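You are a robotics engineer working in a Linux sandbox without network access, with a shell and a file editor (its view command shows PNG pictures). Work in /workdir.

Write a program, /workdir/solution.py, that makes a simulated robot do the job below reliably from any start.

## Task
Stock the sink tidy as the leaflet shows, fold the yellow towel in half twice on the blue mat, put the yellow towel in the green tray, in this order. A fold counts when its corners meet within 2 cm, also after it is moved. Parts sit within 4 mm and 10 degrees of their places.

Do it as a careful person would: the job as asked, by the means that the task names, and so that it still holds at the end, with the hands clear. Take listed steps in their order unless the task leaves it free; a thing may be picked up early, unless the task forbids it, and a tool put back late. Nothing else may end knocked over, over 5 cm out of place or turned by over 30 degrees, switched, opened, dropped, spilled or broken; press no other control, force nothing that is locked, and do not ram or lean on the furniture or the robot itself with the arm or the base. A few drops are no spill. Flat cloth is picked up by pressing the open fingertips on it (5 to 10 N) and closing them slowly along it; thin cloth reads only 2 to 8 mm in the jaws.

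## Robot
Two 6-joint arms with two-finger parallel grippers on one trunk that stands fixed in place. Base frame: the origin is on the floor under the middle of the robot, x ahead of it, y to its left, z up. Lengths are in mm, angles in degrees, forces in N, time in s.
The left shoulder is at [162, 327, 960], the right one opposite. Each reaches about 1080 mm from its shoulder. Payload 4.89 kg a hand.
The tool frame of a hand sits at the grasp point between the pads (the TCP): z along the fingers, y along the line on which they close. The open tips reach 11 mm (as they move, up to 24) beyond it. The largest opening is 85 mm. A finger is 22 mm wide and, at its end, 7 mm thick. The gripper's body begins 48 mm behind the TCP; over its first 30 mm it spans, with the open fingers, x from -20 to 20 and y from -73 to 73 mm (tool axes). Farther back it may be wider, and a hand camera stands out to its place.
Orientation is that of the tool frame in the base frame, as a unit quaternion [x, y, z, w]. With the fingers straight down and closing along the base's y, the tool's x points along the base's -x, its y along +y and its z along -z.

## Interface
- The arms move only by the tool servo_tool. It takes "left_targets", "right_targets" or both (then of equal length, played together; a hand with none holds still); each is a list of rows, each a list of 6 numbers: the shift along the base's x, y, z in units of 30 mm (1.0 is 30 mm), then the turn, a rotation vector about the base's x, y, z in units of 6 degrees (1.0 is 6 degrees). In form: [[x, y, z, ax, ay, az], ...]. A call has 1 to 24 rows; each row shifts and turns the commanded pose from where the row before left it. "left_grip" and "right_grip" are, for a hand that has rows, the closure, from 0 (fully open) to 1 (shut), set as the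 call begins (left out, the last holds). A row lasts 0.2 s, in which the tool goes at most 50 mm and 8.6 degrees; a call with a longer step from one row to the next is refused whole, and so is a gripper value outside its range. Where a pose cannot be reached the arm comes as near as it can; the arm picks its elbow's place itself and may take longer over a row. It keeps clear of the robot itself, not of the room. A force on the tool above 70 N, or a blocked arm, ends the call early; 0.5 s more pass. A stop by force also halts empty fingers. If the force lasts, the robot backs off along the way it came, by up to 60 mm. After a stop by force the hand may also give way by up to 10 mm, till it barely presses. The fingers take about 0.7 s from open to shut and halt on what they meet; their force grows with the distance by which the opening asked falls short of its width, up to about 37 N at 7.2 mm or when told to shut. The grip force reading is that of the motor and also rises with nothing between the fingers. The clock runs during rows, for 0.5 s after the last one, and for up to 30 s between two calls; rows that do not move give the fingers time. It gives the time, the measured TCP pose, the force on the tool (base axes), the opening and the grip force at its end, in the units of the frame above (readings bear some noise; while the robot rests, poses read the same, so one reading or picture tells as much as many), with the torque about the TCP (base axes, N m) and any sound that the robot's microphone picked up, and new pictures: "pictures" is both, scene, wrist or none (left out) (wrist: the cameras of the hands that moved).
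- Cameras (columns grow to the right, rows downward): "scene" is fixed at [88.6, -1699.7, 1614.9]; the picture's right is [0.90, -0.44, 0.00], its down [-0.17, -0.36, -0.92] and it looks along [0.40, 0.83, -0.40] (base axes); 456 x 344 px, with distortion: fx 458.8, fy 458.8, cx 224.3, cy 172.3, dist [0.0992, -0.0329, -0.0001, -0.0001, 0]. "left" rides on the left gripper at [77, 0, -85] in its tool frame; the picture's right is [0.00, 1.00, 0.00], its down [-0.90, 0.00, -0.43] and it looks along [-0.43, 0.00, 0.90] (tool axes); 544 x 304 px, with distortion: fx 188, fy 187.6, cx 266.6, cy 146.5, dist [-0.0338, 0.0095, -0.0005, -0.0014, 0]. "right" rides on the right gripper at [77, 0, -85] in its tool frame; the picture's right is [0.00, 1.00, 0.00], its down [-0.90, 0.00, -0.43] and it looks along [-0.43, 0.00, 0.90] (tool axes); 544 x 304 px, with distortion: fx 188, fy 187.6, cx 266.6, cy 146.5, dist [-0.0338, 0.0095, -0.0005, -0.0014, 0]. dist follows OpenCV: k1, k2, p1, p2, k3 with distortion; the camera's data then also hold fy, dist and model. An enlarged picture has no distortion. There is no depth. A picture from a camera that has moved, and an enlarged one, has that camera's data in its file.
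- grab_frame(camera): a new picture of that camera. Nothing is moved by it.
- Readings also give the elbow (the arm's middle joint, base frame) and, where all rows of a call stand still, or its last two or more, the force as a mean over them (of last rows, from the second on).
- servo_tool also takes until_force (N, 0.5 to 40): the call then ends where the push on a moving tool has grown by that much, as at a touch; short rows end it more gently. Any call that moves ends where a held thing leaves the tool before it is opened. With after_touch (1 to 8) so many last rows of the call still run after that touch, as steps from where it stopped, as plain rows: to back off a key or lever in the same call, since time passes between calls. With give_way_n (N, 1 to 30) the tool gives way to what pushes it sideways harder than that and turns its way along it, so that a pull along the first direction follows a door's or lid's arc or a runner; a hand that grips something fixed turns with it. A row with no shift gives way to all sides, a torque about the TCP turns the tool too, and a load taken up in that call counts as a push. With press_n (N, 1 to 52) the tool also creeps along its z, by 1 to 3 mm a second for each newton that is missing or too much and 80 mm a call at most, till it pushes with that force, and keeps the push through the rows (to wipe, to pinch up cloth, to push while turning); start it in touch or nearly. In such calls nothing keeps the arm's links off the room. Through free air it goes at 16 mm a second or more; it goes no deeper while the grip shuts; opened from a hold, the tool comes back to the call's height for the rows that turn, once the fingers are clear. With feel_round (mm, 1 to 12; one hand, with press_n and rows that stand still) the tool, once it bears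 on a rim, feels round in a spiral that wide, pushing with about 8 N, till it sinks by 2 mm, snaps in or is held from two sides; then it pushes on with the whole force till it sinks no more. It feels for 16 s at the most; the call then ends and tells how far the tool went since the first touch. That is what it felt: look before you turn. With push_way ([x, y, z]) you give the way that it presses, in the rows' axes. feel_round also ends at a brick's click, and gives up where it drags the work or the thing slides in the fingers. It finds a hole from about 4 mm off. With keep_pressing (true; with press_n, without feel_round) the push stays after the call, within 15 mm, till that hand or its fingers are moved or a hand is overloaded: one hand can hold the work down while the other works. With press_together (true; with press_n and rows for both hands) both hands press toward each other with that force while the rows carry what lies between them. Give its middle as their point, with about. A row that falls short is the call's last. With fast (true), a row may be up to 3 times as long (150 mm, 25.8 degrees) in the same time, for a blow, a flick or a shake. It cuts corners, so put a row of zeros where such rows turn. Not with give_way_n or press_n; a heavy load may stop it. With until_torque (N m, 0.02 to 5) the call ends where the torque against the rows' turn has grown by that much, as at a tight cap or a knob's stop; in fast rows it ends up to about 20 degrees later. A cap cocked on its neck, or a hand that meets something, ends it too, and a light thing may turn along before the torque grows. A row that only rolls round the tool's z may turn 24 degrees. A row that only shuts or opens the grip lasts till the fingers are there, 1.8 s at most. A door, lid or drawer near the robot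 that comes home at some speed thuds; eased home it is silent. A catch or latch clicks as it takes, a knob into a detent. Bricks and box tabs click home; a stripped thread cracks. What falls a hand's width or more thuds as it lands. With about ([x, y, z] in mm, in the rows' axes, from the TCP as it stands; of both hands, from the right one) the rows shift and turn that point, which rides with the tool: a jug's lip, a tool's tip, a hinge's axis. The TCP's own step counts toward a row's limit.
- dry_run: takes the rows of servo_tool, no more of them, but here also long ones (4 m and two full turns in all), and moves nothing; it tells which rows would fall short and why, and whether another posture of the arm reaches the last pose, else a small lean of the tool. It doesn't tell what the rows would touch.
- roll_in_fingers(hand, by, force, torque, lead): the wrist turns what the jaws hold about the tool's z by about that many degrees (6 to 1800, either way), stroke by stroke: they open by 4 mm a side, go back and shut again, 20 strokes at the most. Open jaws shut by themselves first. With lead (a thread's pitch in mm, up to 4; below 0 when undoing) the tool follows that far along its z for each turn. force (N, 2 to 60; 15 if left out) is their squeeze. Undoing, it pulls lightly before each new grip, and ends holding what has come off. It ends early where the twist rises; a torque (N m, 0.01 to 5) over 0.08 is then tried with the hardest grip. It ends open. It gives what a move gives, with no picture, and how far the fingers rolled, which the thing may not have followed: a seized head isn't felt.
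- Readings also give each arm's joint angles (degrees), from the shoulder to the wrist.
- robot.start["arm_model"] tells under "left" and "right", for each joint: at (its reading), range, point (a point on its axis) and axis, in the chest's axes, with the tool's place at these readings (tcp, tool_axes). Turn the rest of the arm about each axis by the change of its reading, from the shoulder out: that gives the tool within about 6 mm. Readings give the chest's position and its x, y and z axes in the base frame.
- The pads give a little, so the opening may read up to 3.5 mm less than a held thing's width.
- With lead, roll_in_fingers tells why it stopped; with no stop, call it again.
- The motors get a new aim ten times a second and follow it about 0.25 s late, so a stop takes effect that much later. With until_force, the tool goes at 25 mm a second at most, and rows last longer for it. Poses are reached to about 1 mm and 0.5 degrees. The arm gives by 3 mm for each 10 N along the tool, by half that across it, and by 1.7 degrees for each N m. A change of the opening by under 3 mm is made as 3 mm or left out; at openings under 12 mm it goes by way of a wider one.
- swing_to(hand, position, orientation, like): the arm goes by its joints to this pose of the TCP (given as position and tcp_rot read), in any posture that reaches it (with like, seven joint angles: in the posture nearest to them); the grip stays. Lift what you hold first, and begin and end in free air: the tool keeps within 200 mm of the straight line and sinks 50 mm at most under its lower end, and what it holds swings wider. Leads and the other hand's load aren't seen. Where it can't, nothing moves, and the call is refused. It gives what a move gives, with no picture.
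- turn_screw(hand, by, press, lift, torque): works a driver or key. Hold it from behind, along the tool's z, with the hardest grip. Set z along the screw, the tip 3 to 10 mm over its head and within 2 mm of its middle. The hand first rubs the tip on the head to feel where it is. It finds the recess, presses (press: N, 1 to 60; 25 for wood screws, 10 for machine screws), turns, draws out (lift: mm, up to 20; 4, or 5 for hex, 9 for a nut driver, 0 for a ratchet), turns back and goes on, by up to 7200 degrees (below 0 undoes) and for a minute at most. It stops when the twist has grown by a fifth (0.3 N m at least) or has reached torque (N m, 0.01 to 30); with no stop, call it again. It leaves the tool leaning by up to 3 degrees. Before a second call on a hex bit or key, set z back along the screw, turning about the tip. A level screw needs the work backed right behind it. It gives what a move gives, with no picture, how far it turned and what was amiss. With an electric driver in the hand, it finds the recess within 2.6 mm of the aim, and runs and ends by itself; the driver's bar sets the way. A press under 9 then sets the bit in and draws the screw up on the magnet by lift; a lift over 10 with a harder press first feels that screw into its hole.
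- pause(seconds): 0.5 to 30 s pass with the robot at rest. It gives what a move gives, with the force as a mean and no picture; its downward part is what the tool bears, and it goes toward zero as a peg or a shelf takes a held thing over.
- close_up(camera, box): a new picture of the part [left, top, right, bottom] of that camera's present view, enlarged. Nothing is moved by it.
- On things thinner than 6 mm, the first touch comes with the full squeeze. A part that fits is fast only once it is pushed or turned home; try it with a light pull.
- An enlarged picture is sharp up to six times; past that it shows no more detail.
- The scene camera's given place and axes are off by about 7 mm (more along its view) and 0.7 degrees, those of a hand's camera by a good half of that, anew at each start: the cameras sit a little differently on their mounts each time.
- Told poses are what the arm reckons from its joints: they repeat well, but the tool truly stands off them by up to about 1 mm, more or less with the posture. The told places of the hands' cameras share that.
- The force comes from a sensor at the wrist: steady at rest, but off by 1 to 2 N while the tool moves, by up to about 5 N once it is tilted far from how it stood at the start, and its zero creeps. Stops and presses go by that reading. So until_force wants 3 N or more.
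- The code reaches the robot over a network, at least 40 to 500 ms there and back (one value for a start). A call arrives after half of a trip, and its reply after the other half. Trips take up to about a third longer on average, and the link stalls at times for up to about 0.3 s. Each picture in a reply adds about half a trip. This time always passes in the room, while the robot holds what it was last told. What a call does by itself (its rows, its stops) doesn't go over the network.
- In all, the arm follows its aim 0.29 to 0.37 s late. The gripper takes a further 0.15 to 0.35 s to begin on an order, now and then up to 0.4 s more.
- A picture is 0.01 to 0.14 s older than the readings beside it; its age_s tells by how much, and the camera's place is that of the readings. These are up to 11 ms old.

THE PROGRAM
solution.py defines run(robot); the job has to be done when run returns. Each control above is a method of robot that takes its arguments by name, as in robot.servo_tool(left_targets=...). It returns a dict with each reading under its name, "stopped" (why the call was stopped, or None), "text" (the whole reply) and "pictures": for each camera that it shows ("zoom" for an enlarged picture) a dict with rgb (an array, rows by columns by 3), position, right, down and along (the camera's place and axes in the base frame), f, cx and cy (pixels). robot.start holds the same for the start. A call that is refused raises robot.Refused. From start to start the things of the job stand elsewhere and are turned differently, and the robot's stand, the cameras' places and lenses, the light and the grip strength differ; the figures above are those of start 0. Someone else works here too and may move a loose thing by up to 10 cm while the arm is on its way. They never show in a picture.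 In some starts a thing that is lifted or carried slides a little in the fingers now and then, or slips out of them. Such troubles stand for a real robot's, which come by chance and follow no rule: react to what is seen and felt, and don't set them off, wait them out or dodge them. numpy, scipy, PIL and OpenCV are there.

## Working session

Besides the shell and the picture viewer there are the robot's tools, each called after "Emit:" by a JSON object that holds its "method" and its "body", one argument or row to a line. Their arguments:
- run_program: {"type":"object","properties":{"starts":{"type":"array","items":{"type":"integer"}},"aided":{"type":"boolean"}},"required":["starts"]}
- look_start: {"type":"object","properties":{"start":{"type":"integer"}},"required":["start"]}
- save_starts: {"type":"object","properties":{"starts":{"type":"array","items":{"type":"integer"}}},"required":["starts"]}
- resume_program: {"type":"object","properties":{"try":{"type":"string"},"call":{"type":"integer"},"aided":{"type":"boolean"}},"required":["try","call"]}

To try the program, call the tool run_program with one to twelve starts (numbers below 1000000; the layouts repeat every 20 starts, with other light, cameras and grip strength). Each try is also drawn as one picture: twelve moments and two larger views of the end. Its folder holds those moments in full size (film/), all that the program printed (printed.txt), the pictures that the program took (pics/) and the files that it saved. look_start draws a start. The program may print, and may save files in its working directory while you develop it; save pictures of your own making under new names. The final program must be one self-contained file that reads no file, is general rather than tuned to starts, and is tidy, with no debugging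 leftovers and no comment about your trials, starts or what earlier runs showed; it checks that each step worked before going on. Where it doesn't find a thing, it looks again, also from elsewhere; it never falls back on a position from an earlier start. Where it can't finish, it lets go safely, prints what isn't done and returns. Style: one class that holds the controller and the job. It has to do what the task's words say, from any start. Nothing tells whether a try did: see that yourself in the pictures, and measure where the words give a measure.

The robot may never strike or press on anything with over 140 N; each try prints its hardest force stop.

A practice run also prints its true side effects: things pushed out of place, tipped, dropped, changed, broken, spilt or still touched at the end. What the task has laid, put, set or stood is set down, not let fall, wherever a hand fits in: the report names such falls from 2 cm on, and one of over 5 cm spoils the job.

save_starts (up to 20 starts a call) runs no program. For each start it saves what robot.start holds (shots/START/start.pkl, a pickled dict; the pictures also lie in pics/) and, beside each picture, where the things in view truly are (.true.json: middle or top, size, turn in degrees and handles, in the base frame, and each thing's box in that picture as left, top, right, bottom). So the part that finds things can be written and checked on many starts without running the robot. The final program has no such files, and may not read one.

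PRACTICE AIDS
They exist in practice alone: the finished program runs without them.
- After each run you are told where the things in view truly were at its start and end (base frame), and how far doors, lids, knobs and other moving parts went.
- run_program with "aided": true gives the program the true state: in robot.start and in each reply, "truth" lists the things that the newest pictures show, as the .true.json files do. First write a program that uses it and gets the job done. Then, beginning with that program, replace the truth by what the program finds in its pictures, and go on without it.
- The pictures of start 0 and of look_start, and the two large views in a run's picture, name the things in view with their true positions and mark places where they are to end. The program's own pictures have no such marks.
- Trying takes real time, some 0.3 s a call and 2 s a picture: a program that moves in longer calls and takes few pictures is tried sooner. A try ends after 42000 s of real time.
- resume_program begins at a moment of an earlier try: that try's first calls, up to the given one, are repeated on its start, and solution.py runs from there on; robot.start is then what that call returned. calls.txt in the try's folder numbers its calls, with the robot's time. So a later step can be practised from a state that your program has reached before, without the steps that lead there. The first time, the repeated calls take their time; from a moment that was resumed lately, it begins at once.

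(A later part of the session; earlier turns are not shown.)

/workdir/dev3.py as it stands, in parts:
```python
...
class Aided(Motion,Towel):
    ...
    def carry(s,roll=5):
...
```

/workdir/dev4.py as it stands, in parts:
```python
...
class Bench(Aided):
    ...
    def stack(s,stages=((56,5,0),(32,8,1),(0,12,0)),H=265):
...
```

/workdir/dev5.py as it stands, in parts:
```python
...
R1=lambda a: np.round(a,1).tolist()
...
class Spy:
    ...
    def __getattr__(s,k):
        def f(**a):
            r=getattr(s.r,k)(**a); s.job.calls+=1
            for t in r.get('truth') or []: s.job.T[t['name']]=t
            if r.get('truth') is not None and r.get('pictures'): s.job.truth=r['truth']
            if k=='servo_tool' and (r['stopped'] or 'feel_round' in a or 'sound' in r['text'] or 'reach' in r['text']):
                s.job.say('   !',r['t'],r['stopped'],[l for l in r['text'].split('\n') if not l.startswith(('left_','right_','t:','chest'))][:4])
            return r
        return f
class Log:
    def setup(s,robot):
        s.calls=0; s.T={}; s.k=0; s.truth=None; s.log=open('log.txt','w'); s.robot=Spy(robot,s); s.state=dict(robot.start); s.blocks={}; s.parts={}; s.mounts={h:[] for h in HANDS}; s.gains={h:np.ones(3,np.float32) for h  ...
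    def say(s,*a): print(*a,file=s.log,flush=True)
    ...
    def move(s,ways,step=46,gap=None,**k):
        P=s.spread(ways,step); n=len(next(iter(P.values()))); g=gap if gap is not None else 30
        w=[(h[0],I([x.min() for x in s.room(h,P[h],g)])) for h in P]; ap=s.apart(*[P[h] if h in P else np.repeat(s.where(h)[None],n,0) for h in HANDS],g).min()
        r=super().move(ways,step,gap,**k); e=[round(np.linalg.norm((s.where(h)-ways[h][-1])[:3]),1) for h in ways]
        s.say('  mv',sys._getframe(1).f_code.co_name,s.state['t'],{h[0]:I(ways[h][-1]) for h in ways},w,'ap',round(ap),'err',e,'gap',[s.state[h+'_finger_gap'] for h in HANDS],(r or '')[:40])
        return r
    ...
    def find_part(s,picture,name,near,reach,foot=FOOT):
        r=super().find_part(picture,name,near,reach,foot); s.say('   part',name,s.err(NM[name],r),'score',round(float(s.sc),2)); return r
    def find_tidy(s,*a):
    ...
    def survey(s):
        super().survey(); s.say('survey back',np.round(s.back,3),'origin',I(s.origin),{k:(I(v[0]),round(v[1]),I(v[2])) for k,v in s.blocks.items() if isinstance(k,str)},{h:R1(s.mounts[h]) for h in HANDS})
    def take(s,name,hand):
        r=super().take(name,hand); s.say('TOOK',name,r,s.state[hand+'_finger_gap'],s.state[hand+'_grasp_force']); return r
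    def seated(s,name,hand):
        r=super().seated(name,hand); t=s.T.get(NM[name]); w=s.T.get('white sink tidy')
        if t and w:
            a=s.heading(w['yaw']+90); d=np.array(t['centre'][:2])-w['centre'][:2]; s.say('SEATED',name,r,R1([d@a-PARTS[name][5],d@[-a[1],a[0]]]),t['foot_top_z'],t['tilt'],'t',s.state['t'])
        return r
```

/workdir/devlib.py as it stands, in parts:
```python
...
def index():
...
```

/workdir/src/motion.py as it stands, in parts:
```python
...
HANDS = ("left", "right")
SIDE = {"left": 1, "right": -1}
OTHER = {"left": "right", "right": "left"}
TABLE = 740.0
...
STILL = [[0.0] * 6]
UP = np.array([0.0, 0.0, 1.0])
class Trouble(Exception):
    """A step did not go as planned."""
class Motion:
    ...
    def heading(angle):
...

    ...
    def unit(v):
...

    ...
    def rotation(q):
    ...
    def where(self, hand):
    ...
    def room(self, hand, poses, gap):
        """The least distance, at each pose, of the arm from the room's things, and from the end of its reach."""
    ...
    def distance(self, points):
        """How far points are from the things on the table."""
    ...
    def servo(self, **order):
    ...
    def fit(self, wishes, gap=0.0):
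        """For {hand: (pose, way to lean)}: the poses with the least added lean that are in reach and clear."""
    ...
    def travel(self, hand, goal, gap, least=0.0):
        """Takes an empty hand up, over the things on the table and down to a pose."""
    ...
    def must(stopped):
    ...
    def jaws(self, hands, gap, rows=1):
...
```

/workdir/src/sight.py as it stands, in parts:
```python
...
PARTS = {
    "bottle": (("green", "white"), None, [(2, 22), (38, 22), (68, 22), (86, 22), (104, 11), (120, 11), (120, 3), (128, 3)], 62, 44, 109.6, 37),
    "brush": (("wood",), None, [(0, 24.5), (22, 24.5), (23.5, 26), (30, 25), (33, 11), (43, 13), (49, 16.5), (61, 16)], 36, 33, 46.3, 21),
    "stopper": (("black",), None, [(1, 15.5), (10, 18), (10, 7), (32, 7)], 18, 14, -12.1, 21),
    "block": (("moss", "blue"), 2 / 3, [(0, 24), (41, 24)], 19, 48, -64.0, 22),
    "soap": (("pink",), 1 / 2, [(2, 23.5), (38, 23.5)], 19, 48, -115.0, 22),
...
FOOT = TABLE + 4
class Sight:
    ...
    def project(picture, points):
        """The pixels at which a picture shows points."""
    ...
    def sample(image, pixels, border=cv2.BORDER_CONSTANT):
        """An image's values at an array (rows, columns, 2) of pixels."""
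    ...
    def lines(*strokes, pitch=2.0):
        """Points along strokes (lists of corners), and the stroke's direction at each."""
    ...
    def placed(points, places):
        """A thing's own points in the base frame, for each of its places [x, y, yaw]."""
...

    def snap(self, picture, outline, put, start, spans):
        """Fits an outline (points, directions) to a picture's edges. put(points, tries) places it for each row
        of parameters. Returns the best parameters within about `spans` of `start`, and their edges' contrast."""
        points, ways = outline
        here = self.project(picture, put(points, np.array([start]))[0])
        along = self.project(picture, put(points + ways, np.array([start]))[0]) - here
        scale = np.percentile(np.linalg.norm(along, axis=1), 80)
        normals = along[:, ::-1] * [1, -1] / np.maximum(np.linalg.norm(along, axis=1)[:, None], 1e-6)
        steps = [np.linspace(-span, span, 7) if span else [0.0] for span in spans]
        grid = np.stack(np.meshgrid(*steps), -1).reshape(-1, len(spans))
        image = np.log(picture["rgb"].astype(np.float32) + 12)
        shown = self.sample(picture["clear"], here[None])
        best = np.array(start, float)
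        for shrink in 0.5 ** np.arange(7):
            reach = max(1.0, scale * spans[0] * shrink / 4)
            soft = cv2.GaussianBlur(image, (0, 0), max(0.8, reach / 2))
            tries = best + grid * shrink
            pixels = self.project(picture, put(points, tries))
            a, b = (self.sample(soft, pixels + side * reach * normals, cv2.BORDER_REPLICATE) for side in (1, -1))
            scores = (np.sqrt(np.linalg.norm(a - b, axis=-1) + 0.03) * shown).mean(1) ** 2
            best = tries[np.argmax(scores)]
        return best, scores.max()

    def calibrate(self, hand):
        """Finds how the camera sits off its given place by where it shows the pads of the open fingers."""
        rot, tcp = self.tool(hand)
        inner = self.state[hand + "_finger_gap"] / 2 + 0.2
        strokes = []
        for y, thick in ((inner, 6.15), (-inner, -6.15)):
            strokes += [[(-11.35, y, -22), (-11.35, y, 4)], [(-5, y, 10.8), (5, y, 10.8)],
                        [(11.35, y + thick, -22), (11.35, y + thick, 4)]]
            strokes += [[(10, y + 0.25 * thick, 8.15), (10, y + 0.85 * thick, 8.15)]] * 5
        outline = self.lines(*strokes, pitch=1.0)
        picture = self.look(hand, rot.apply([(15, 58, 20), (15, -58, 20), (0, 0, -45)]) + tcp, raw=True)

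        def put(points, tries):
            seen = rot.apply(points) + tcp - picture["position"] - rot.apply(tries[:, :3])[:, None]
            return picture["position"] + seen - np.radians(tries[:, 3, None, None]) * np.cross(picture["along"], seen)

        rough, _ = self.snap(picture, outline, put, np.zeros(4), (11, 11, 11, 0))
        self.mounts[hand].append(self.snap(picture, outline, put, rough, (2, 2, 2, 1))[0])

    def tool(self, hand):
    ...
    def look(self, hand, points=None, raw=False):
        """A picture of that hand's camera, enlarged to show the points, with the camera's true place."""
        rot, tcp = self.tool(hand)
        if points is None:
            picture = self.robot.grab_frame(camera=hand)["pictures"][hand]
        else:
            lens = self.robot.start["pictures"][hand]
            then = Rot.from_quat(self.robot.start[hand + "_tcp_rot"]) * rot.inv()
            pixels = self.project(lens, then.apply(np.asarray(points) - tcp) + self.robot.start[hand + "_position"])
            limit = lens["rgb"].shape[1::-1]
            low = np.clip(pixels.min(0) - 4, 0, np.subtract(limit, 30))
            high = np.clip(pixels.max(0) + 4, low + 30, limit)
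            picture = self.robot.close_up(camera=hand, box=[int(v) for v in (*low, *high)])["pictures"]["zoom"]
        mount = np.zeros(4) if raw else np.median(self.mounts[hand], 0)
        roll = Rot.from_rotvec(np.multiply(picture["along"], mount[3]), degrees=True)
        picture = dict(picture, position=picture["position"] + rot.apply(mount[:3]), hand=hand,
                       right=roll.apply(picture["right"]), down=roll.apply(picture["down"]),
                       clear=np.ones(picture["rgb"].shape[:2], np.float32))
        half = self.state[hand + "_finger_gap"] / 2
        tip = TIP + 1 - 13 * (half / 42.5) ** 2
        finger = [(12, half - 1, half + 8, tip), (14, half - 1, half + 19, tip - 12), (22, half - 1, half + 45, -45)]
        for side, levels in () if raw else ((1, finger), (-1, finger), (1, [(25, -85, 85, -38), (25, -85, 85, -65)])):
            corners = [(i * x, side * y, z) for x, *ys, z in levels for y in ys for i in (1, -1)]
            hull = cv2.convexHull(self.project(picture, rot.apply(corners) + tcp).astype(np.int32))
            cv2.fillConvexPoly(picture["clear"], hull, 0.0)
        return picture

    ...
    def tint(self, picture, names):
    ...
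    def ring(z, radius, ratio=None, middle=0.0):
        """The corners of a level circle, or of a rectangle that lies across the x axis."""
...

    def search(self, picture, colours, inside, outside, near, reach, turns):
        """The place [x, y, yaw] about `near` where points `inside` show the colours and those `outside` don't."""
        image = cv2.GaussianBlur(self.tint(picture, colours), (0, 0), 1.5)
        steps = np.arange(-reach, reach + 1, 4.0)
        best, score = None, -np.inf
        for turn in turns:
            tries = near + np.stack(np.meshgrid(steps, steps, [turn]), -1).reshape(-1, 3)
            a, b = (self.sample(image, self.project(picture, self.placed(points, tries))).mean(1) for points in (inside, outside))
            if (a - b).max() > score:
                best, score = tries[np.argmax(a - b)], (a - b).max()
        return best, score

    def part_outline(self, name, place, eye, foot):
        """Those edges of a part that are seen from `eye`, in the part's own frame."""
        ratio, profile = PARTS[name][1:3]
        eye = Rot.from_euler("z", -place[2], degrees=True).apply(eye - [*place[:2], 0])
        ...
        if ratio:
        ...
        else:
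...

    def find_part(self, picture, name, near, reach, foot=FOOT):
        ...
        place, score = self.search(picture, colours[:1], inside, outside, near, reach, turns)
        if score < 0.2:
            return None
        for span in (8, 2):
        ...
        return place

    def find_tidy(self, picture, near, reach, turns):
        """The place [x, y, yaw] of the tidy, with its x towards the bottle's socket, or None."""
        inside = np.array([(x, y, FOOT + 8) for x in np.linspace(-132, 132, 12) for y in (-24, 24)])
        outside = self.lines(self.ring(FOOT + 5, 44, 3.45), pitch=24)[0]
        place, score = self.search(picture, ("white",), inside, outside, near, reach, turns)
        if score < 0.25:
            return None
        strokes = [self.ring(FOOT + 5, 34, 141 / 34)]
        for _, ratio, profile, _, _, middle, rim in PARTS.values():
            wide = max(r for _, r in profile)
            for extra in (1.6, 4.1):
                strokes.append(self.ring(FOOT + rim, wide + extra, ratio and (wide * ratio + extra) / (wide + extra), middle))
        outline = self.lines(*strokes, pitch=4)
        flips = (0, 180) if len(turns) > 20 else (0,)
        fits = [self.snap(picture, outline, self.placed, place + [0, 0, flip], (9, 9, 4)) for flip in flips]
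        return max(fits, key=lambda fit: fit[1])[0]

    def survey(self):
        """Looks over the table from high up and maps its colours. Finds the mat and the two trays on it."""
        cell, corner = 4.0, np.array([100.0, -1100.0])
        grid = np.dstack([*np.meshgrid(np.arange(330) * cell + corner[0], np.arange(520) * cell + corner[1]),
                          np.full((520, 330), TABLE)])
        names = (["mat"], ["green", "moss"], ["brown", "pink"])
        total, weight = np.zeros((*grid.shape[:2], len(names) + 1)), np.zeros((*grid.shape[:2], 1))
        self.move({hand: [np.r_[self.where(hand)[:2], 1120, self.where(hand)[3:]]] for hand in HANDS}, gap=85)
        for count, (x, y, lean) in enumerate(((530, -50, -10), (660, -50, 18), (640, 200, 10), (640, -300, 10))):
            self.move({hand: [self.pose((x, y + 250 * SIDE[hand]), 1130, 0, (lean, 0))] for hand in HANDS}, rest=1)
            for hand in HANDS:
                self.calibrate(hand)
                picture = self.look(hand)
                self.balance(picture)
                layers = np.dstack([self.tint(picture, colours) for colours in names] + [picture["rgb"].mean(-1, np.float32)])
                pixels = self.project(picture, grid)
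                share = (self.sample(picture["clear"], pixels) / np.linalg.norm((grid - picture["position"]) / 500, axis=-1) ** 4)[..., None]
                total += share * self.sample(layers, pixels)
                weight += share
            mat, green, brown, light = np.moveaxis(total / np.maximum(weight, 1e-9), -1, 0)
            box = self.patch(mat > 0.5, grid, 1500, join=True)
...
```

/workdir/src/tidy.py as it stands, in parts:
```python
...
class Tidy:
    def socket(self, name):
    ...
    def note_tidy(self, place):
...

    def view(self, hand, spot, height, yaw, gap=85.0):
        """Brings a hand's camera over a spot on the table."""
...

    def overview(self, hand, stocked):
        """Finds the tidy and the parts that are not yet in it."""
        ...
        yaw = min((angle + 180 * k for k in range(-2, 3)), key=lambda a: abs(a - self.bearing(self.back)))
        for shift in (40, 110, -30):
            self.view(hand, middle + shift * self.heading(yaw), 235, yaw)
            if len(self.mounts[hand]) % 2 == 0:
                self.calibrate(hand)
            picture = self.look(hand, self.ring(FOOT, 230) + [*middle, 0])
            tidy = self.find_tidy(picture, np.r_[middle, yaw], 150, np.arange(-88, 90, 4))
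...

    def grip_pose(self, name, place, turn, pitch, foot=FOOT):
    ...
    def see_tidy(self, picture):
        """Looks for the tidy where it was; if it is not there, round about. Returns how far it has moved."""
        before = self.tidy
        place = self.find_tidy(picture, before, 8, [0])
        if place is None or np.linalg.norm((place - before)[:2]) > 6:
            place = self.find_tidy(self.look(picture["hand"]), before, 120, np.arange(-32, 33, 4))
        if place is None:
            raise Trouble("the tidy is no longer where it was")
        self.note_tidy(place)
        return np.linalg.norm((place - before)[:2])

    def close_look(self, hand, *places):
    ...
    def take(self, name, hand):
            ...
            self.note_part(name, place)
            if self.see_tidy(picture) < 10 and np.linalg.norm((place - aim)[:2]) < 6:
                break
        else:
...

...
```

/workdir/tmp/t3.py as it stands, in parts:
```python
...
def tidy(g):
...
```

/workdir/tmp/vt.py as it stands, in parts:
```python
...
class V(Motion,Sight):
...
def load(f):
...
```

View /workdir/tmp/m.png

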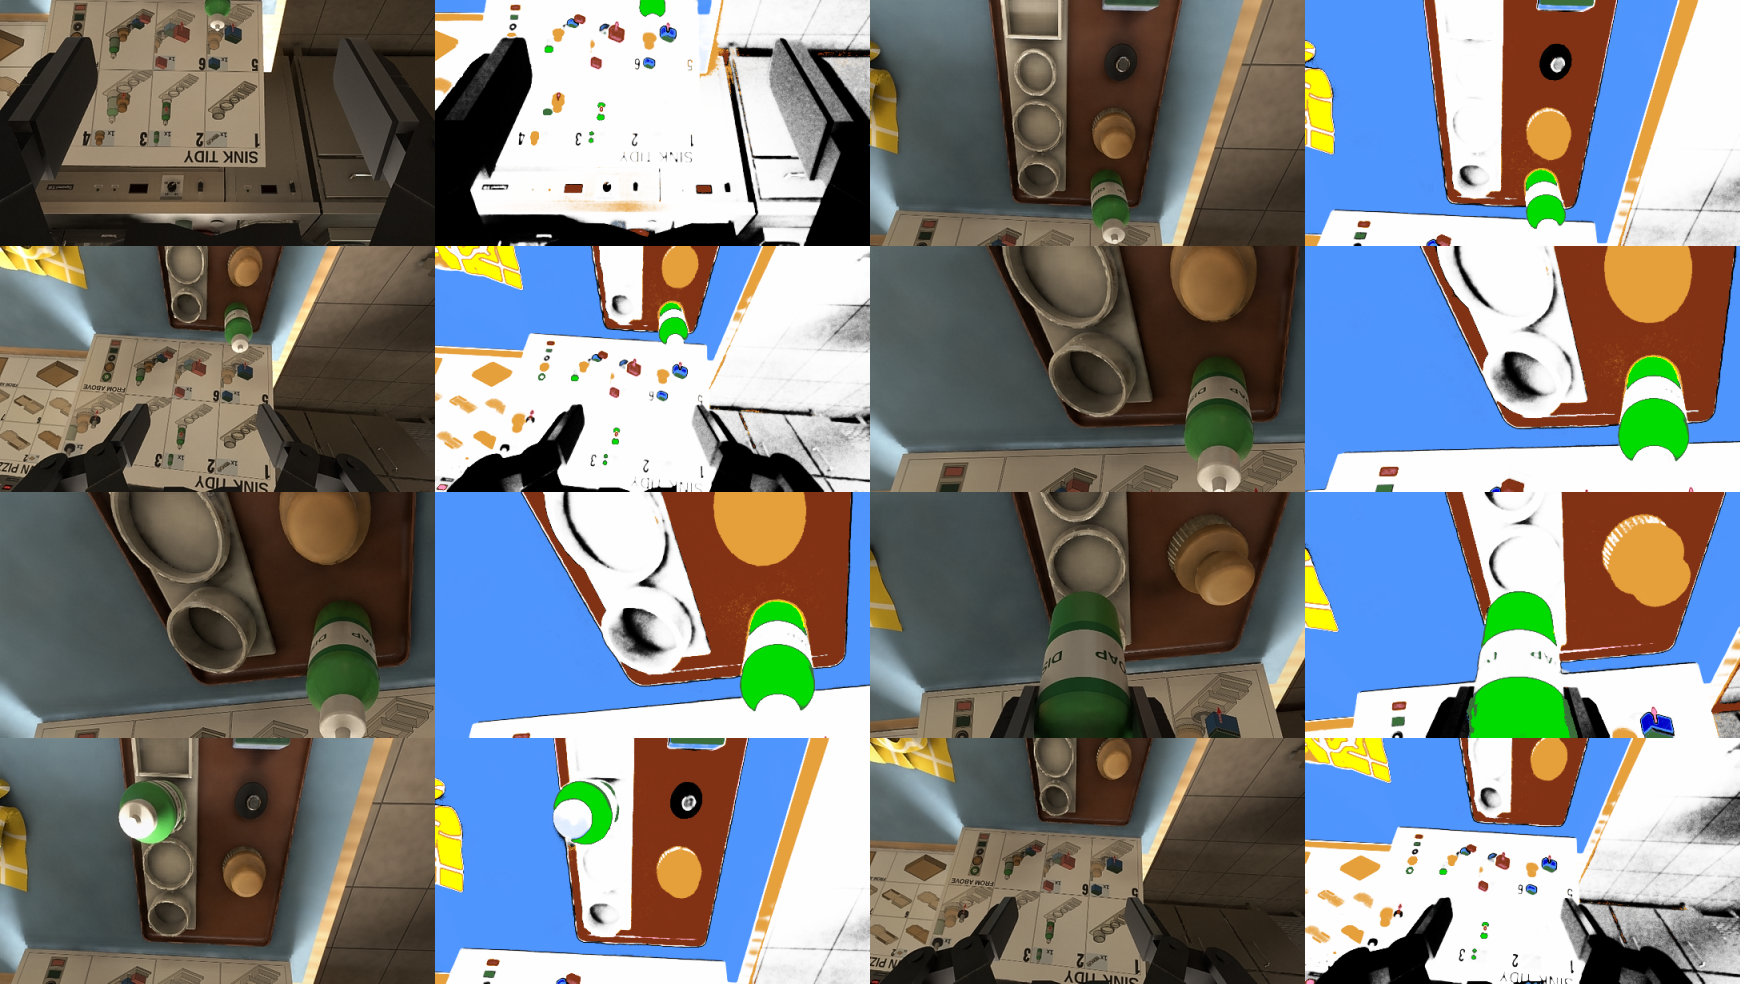

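```bash
cd /workdir; python - <<'E'
s=open('src/sight.py').read()
a=s.index('    def snap('); b=s.index('    def calibrate')
s=s[:a]+'''    def contrast(self, picture, outline, put, tries, blur):
        """How well an outline (points, directions) lies on a picture's edges, seen with a blur of so many mm.
        put(points, tries) places the points for each row of parameters."""
        points, ways = outline
        pixels = self.project(picture, put(points, tries))
        middle = tries[[len(tries) // 2]]
        along = self.project(picture, put(points + ways, middle))[0] - self.project(picture, put(points, middle))[0]
        lengths = np.maximum(np.linalg.norm(along, axis=1), 1e-6)
        reach = max(1.0, blur * np.median(lengths))
        normals = reach * along[:, ::-1] * [1, -1] / lengths[:, None]
        soft = cv2.GaussianBlur(np.log(picture["rgb"].astype(np.float32) + 12), (0, 0), max(0.8, reach / 2))
        a, b = (self.sample(soft, pixels + side * normals, cv2.BORDER_REPLICATE) for side in (1, -1))
        return ((np.sqrt(np.linalg.norm(a - b, axis=-1) + 0.03) - 0.33) * self.sample(picture["clear"], pixels)).mean(1)

    def snap(self, picture, outline, put, start, spans):
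        """The parameters within about `spans` of `start` that lay an outline best on the edges, and its contrast."""
        steps = [np.linspace(-span, span, 7) if span else [0.0] for span in spans]
        grid = np.stack(np.meshgrid(*steps), -1).reshape(-1, len(spans))
        best = np.array(start, float)
        for shrink in 0.5 ** np.arange(int(np.log2(spans[0] / 0.2)) + 1):
            tries = best + grid * shrink
            scores = self.contrast(picture, outline, put, tries, spans[0] * shrink / 4)
            best = tries[np.argmax(scores)]
        return best, scores.max()

'''+s[b:]
s=s.replace('''        self.mounts[hand].append(self.snap(picture, outline, put, rough, (2, 2, 2, 1))[0])
''','''        fit = self.snap(picture, outline, put, rough, (2, 2, 2, 1))
        self.mounts[hand] = max(self.mounts[hand], fit, key=lambda mount: mount[1])
''').replace('''np.median(self.mounts[hand], 0)''','''self.mounts[hand][0]''')
s=s.replace('''                self.calibrate(hand)
                picture = self.look(hand)''','''                if count == 0:
                    self.calibrate(hand)
                picture = self.look(hand)''')
a=s.index('        image = cv2.GaussianBlur(self.tint(picture, colours)'); b=s.index('    def part_outline')
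s=s[:a]+'''        layers = np.dstack([cv2.GaussianBlur(self.tint(picture, colours), (0, 0), 1.5), picture["clear"]])
        steps = np.arange(-reach, reach + 1, 4.0)
        best, score = None, -np.inf
        for turn in turns:
            tries = near + np.stack(np.meshgrid(steps, steps, [turn]), -1).reshape(-1, 3)
            a, b = (self.sample(layers, self.project(picture, self.placed(points, tries))).mean(1) for points in (inside, outside))
            scores = a[:, 0] / np.maximum(a[:, 1], least) - b[:, 0] / np.maximum(b[:, 1], 0.2)
            scores[np.abs((tries[:, :2] - self.origin) @ self.back - 205) > 215] = -1
            if scores.max() > score:
                best, score = tries[np.argmax(scores)], scores.max()
        return best, score

'''+s[b:]
s=s.replace('near, reach, turns):\n        """The place [x, y, yaw] about `near` where points `inside` show the colours and those `outside` don\'t."""','near, reach, turns, least=1.0):\n        """The place [x, y, yaw] on the mat about `near` where points `inside` show the colours and those `outside`\n        don\'t. The share `least` of them should be in view."""')
s=s.replace("        if score < 0.2:\n","        if score < (0.3 if name == \"bottle\" else 0.45):\n")
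a=s.index('    def find_tidy'); b=s.index('    def survey')
s=s[:a]+'''    def find_tidy(self, picture, near, reach, turns):
        """The place [x, y, yaw] of the tidy, with its x towards the bottle's socket, or None."""
        inside = np.array([(x, y, FOOT + 5) for x in np.linspace(-132, 132, 12) for y in (-28, 28)])
        outside = self.lines(self.ring(FOOT + 5, 42, 3.55), pitch=24)[0]
        place, score = self.search(picture, ("white",), inside, outside, near, reach, turns, 0.3 if reach < 20 else 0.8)
        if score < 0.3:
            return None
        strokes = [self.ring(FOOT + 5, 34, 141 / 34)]
        for _, ratio, profile, _, _, middle, rim in PARTS.values():
            wide = max(r for _, r in profile)
            for extra in (1.6, 4.1):
                strokes.append(self.ring(FOOT + rim, wide + extra, ratio and (wide * ratio + extra) / (wide + extra), middle))
        outline = self.lines(*strokes, pitch=4)
        along, across, turn = (a.reshape(-1, 1) for a in np.meshgrid(np.arange(-110, 111, 2), np.arange(-6, 7, 2), [-1.5, 0, 1.5]))
        shifts = np.c_[along * self.heading(place[2]) + across * self.heading(place[2] + 90), turn]
        fits = []
        for flip in (0, 180) if len(turns) > 20 else (0,):
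            tries = place + shifts + [0, 0, flip]
            rough = tries[np.argmax(self.contrast(picture, outline, self.placed, tries, 1.2))]
            fits.append(self.snap(picture, outline, self.placed, rough, (3, 3, 1.5)))
        return max(fits, key=lambda fit: fit[1])[0]

    def view(self, hand, spot, height, yaw, gap=85.0):
        """Points a hand's camera at a spot on the table, with the fingertips about so high above it."""
        leans = np.arange(-24.0, 60, 4)[:, None] * self.unit(np.subtract(spot[:2], [60, 420 * SIDE[hand]]))
        poses = np.c_[np.tile([*spot[:2], TABLE + height, yaw], (len(leans), 1)), leans]
        rots = self.rotation(poses)
        eye, ray = rots.apply([77, 0, -109]), rots.apply([-0.26, 0, 0.97])
        poses[:, :2] -= eye[:, :2] + ray[:, :2] * ((height + eye[:, 2]) / np.maximum(-ray[:, 2], 0.3))[:, None]
        free, slack = self.room(hand, poses, gap)
        other = np.tile(self.where(OTHER[hand]), (len(poses), 1))
        apart = self.apart(*((poses, other) if hand == "left" else (other, poses)), gap)
        cost = np.degrees(np.arccos(-ray[:, 2])) + np.linalg.norm(leans, axis=1)
        cost += 4 * np.maximum(0, 20 - np.min([free, slack, apart], 0))
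        self.travel(hand, poses[np.argmin(cost)], gap)

'''+s[b:]
open('src/sight.py','w').write(s)
s=open('src/tidy.py').read()
a=s.index('    def view('); b=s.index('    def overview')
s=s[:a]+s[b:]
s=s.replace('''        for shift in (40, 110, -30):
            self.view(hand, middle + shift * self.heading(yaw), 235, yaw)
            if len(self.mounts[hand]) % 2 == 0:
                self.calibrate(hand)
''','''        for shift, height in ((0, 280), (-50, 350), (50, 350)):
            self.view(hand, middle + shift * self.heading(yaw), height, yaw)
            self.calibrate(hand)
''')
s=s.replace('''        if place is None or np.linalg.norm((place - before)[:2]) > 6:
            place = self.find_tidy(self.look(picture["hand"]), before, 120, np.arange(-32, 33, 4))
        if place is None:
            raise''','''        if place is None or np.linalg.norm((place - before)[:2]) > 6:
            raise''').replace('''Looks for the tidy where it was; if it is not there, round about. Returns how far it has moved.''','''Sights the tidy anew where it was.''').replace('''        self.note_tidy(place)
        return np.linalg.norm((place - before)[:2])
''','''        self.note_tidy(place)
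''').replace('''            if self.see_tidy(picture) < 10 and np''','''            self.see_tidy(picture)
            if np''')
a=s.index('    def put('); b=s.index('    def seated')
s=s[:a]+'''    def carry(self, name, hand, turn, pitch, start, end):
        """Carries a gripped part low over the other things, from one place to above another."""
        path = np.linspace(start[:2], end[:2], 20)
        under = self.ring(0, max(r for _, r in PARTS[name][2]) + 3) + np.c_[path, np.zeros(20)][:, None]
        high = FOOT + PARTS[name][6] + 12
        while self.distance(under + high * UP).min() < 10:
            high += 6
        self.must(self.move({hand: [self.grip_pose(name, spot, turn, pitch, high) for spot in (start, end)]}, step=25, rest=1))

    def lower(self, hand, goal):
        """Lowers a gripped part till it stands. Returns how far above its goal that is."""
        if not self.move({hand: [goal + [0, 0, 22, 0, 0, 0]]}, step=8, until_force=5):
            self.move({hand: [goal - [0, 0, 2, 0, 0, 0]]}, step=3, until_force=5)
        return self.where(hand)[2] - goal[2]

    def leave(self, name, hand):
        _, _, profile, height, width, _, _ = PARTS[name]
        self.jaws([hand], width + 10)
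        self.move({hand: [self.where(hand) + [0, 0, profile[-1][0] - height + 16, 0, 0, 0]]}, step=25, rest=1)

    def put(self, name, hand, turn, pitch):
        """Sets the gripped part into its socket, or back where it stood if that fails."""
        held, rim = self.state[hand + "_finger_gap"], PARTS[name][6] - 5
        self.carry(name, hand, turn, pitch, self.parts[name], self.socket(name))
        if self.state[hand + "_finger_gap"] < held - 3:
            raise Trouble(f"the {name} slipped out of the fingers")
        try:
            sighted = self.tidy
            self.see_tidy(self.close_look(hand, self.socket(name), self.tidy))
            if np.linalg.norm((self.tidy - sighted)[:2]) < 2.5:
                self.note_tidy(sighted)
            goal = self.grip_pose(name, self.socket(name), turn, pitch, FOOT + 5)
            self.move({hand: [np.r_[goal[:2], self.where(hand)[2], goal[3:]]]})
            if self.lower(hand, goal) > rim - 6:
                self.servo(**{hand + "_targets": STILL * 3}, press_n=9, feel_round=5, push_way=[0, 0, -1])
                if self.where(hand)[2] - goal[2] > rim - 6:
                    raise Trouble(f"the {name} does not go into its socket")
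        except Trouble:
            self.carry(name, hand, turn, pitch, self.socket(name), self.parts[name])
            self.lower(hand, self.grip_pose(name, self.parts[name], turn, pitch, TABLE))
            raise
        finally:
            self.leave(name, hand)

'''+s[b:]
open('src/tidy.py','w').write(s)
s=open('dev5.py').read()
s=s.replace("s.mounts={h:[] for h in HANDS}","s.mounts={h:(np.zeros(4),-1) for h in HANDS}").replace("{h:R1(s.mounts[h]) for h in HANDS}","''").replace("e=[round(np.linalg.norm((s.where(h)-ways[h][-1])[:3]),1) for h in ways]","e=R1([np.linalg.norm((s.where(h)-ways[h][-1])[:3]) for h in ways])")
s=s.replace("r['t'],r['stopped'],[l for l in r['text'].split('\\n') if not l.startswith(('left_','right_','t:','chest'))][:4])","r['t'],(r['stopped'] or '')[:70],[l[:200] for l in r['text'].split('\\n') if not l.startswith(('left_','right_','t:','chest','left joints','right joints','stopped'))][:4])")
s+='''    def snap(s,*a):
        r=super().snap(*a); s.ct=r[1]; return r
    def calibrate(s,hand):
        super().calibrate(hand); s.say('   mount',hand,R1(s.mounts[hand][0]),round(float(s.mounts[hand][1]),2),round(float(s.ct),2))
'''
s=s.replace("'score',round(float(s.sc),2))","'score',round(float(s.sc),2),round(float(s.ct),2))")
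open('dev5.py','w').write(s)
E
cat > tmp/t7.py <<'E'
from vt import *
class W(V):
    def search(s,*a): r=V.search(s,*a); s.sc=round(float(r[1]),2); return r
for f in sorted(glob.glob('/workdir/runs/024_start121/01[0-79]*.pkl')):
    v,p,d=load(f); v.__class__=W; t=np.array([856,110,-1.]); r=v.find_tidy(p,t+[2,1,0.5],8,[0]); print(f[-16:],None if r is None else r-t,v.sc)
E
cd tmp; time python t7.py
```

```text
10_overviewl.pkl [-0.6 -1.7 -0.4] 0.93
11_overviewl.pkl [ 0.9 -0.9 -1. ] 0.87
21/012_takel.pkl [-0.7 -0.9 -0.3] 0.7
13_see_tidyl.pkl [ 2.1 -2.6  0.5] 0.68
21/014_takel.pkl [-0.6 -0.9 -0.4] 0.64
121/015_putl.pkl [99.1 -2.5 -0.3] 0.63
16_see_tidyl.pkl [-1.  -0.5 -0.7] 0.61
121/017_putl.pkl [-0.3 -0.8 -0.5] 0.59
19_overviewl.pkl [-0.5 -1.7 -0.4] 0.78
real	0m4.181s
user	0m4.010s
sys	0m0.513s
```

```bash
cd /workdir && ls src tmp runs | head -120
```

```text
runs:
002_start17
003_start17
004_start17
005_start17
006_start18
006_start3
006_start6
007_start23
007_start26
007_start38
007_start43
007_start46
007_start58
007_start63
007_start66
007_start78
007_start83
007_start86
007_start98
008_start18
008_start23
008_start3
008_start38
008_start43
008_start58
008_start63
008_start78
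009_start18
009_start23
009_start3
009_start38
009_start43
009_start58
009_start63
009_start78
009_start83
010_start103
010_start23
010_start3
010_start43
010_start63
010_start83
011_start103
011_start18
011_start23
011_start3
011_start38
011_start43
011_start63
011_start83
012_start3
013_start23
013_start3
014_start0
014_start1
015_start0
015_start1
015_start11
015_start14
015_start15
015_start16
015_start2
015_start3
015_start4
015_start5
015_start6
015_start7
016_start3
017_start3
018_start3
019_start3
020_start3
021_start3
022_start0
022_start1
022_start11
022_start14
022_start15
022_start16
022_start2
022_start3
022_start4
022_start5
022_start6
022_start7
023_start0
023_start1
023_start10
023_start14
023_start2
023_start3
023_start5
023_start6
024_start120
024_start121
024_start122
024_start123
024_start126
024_start130
024_start134
024_start135

src:
__pycache__
motion.py
sight.py
tidy.py
towel.py

tmp:
a.png
all_left.png
all_right.png
all_scene.png
cls.py
col.py
crop.py
fake.py
fake2.py
```

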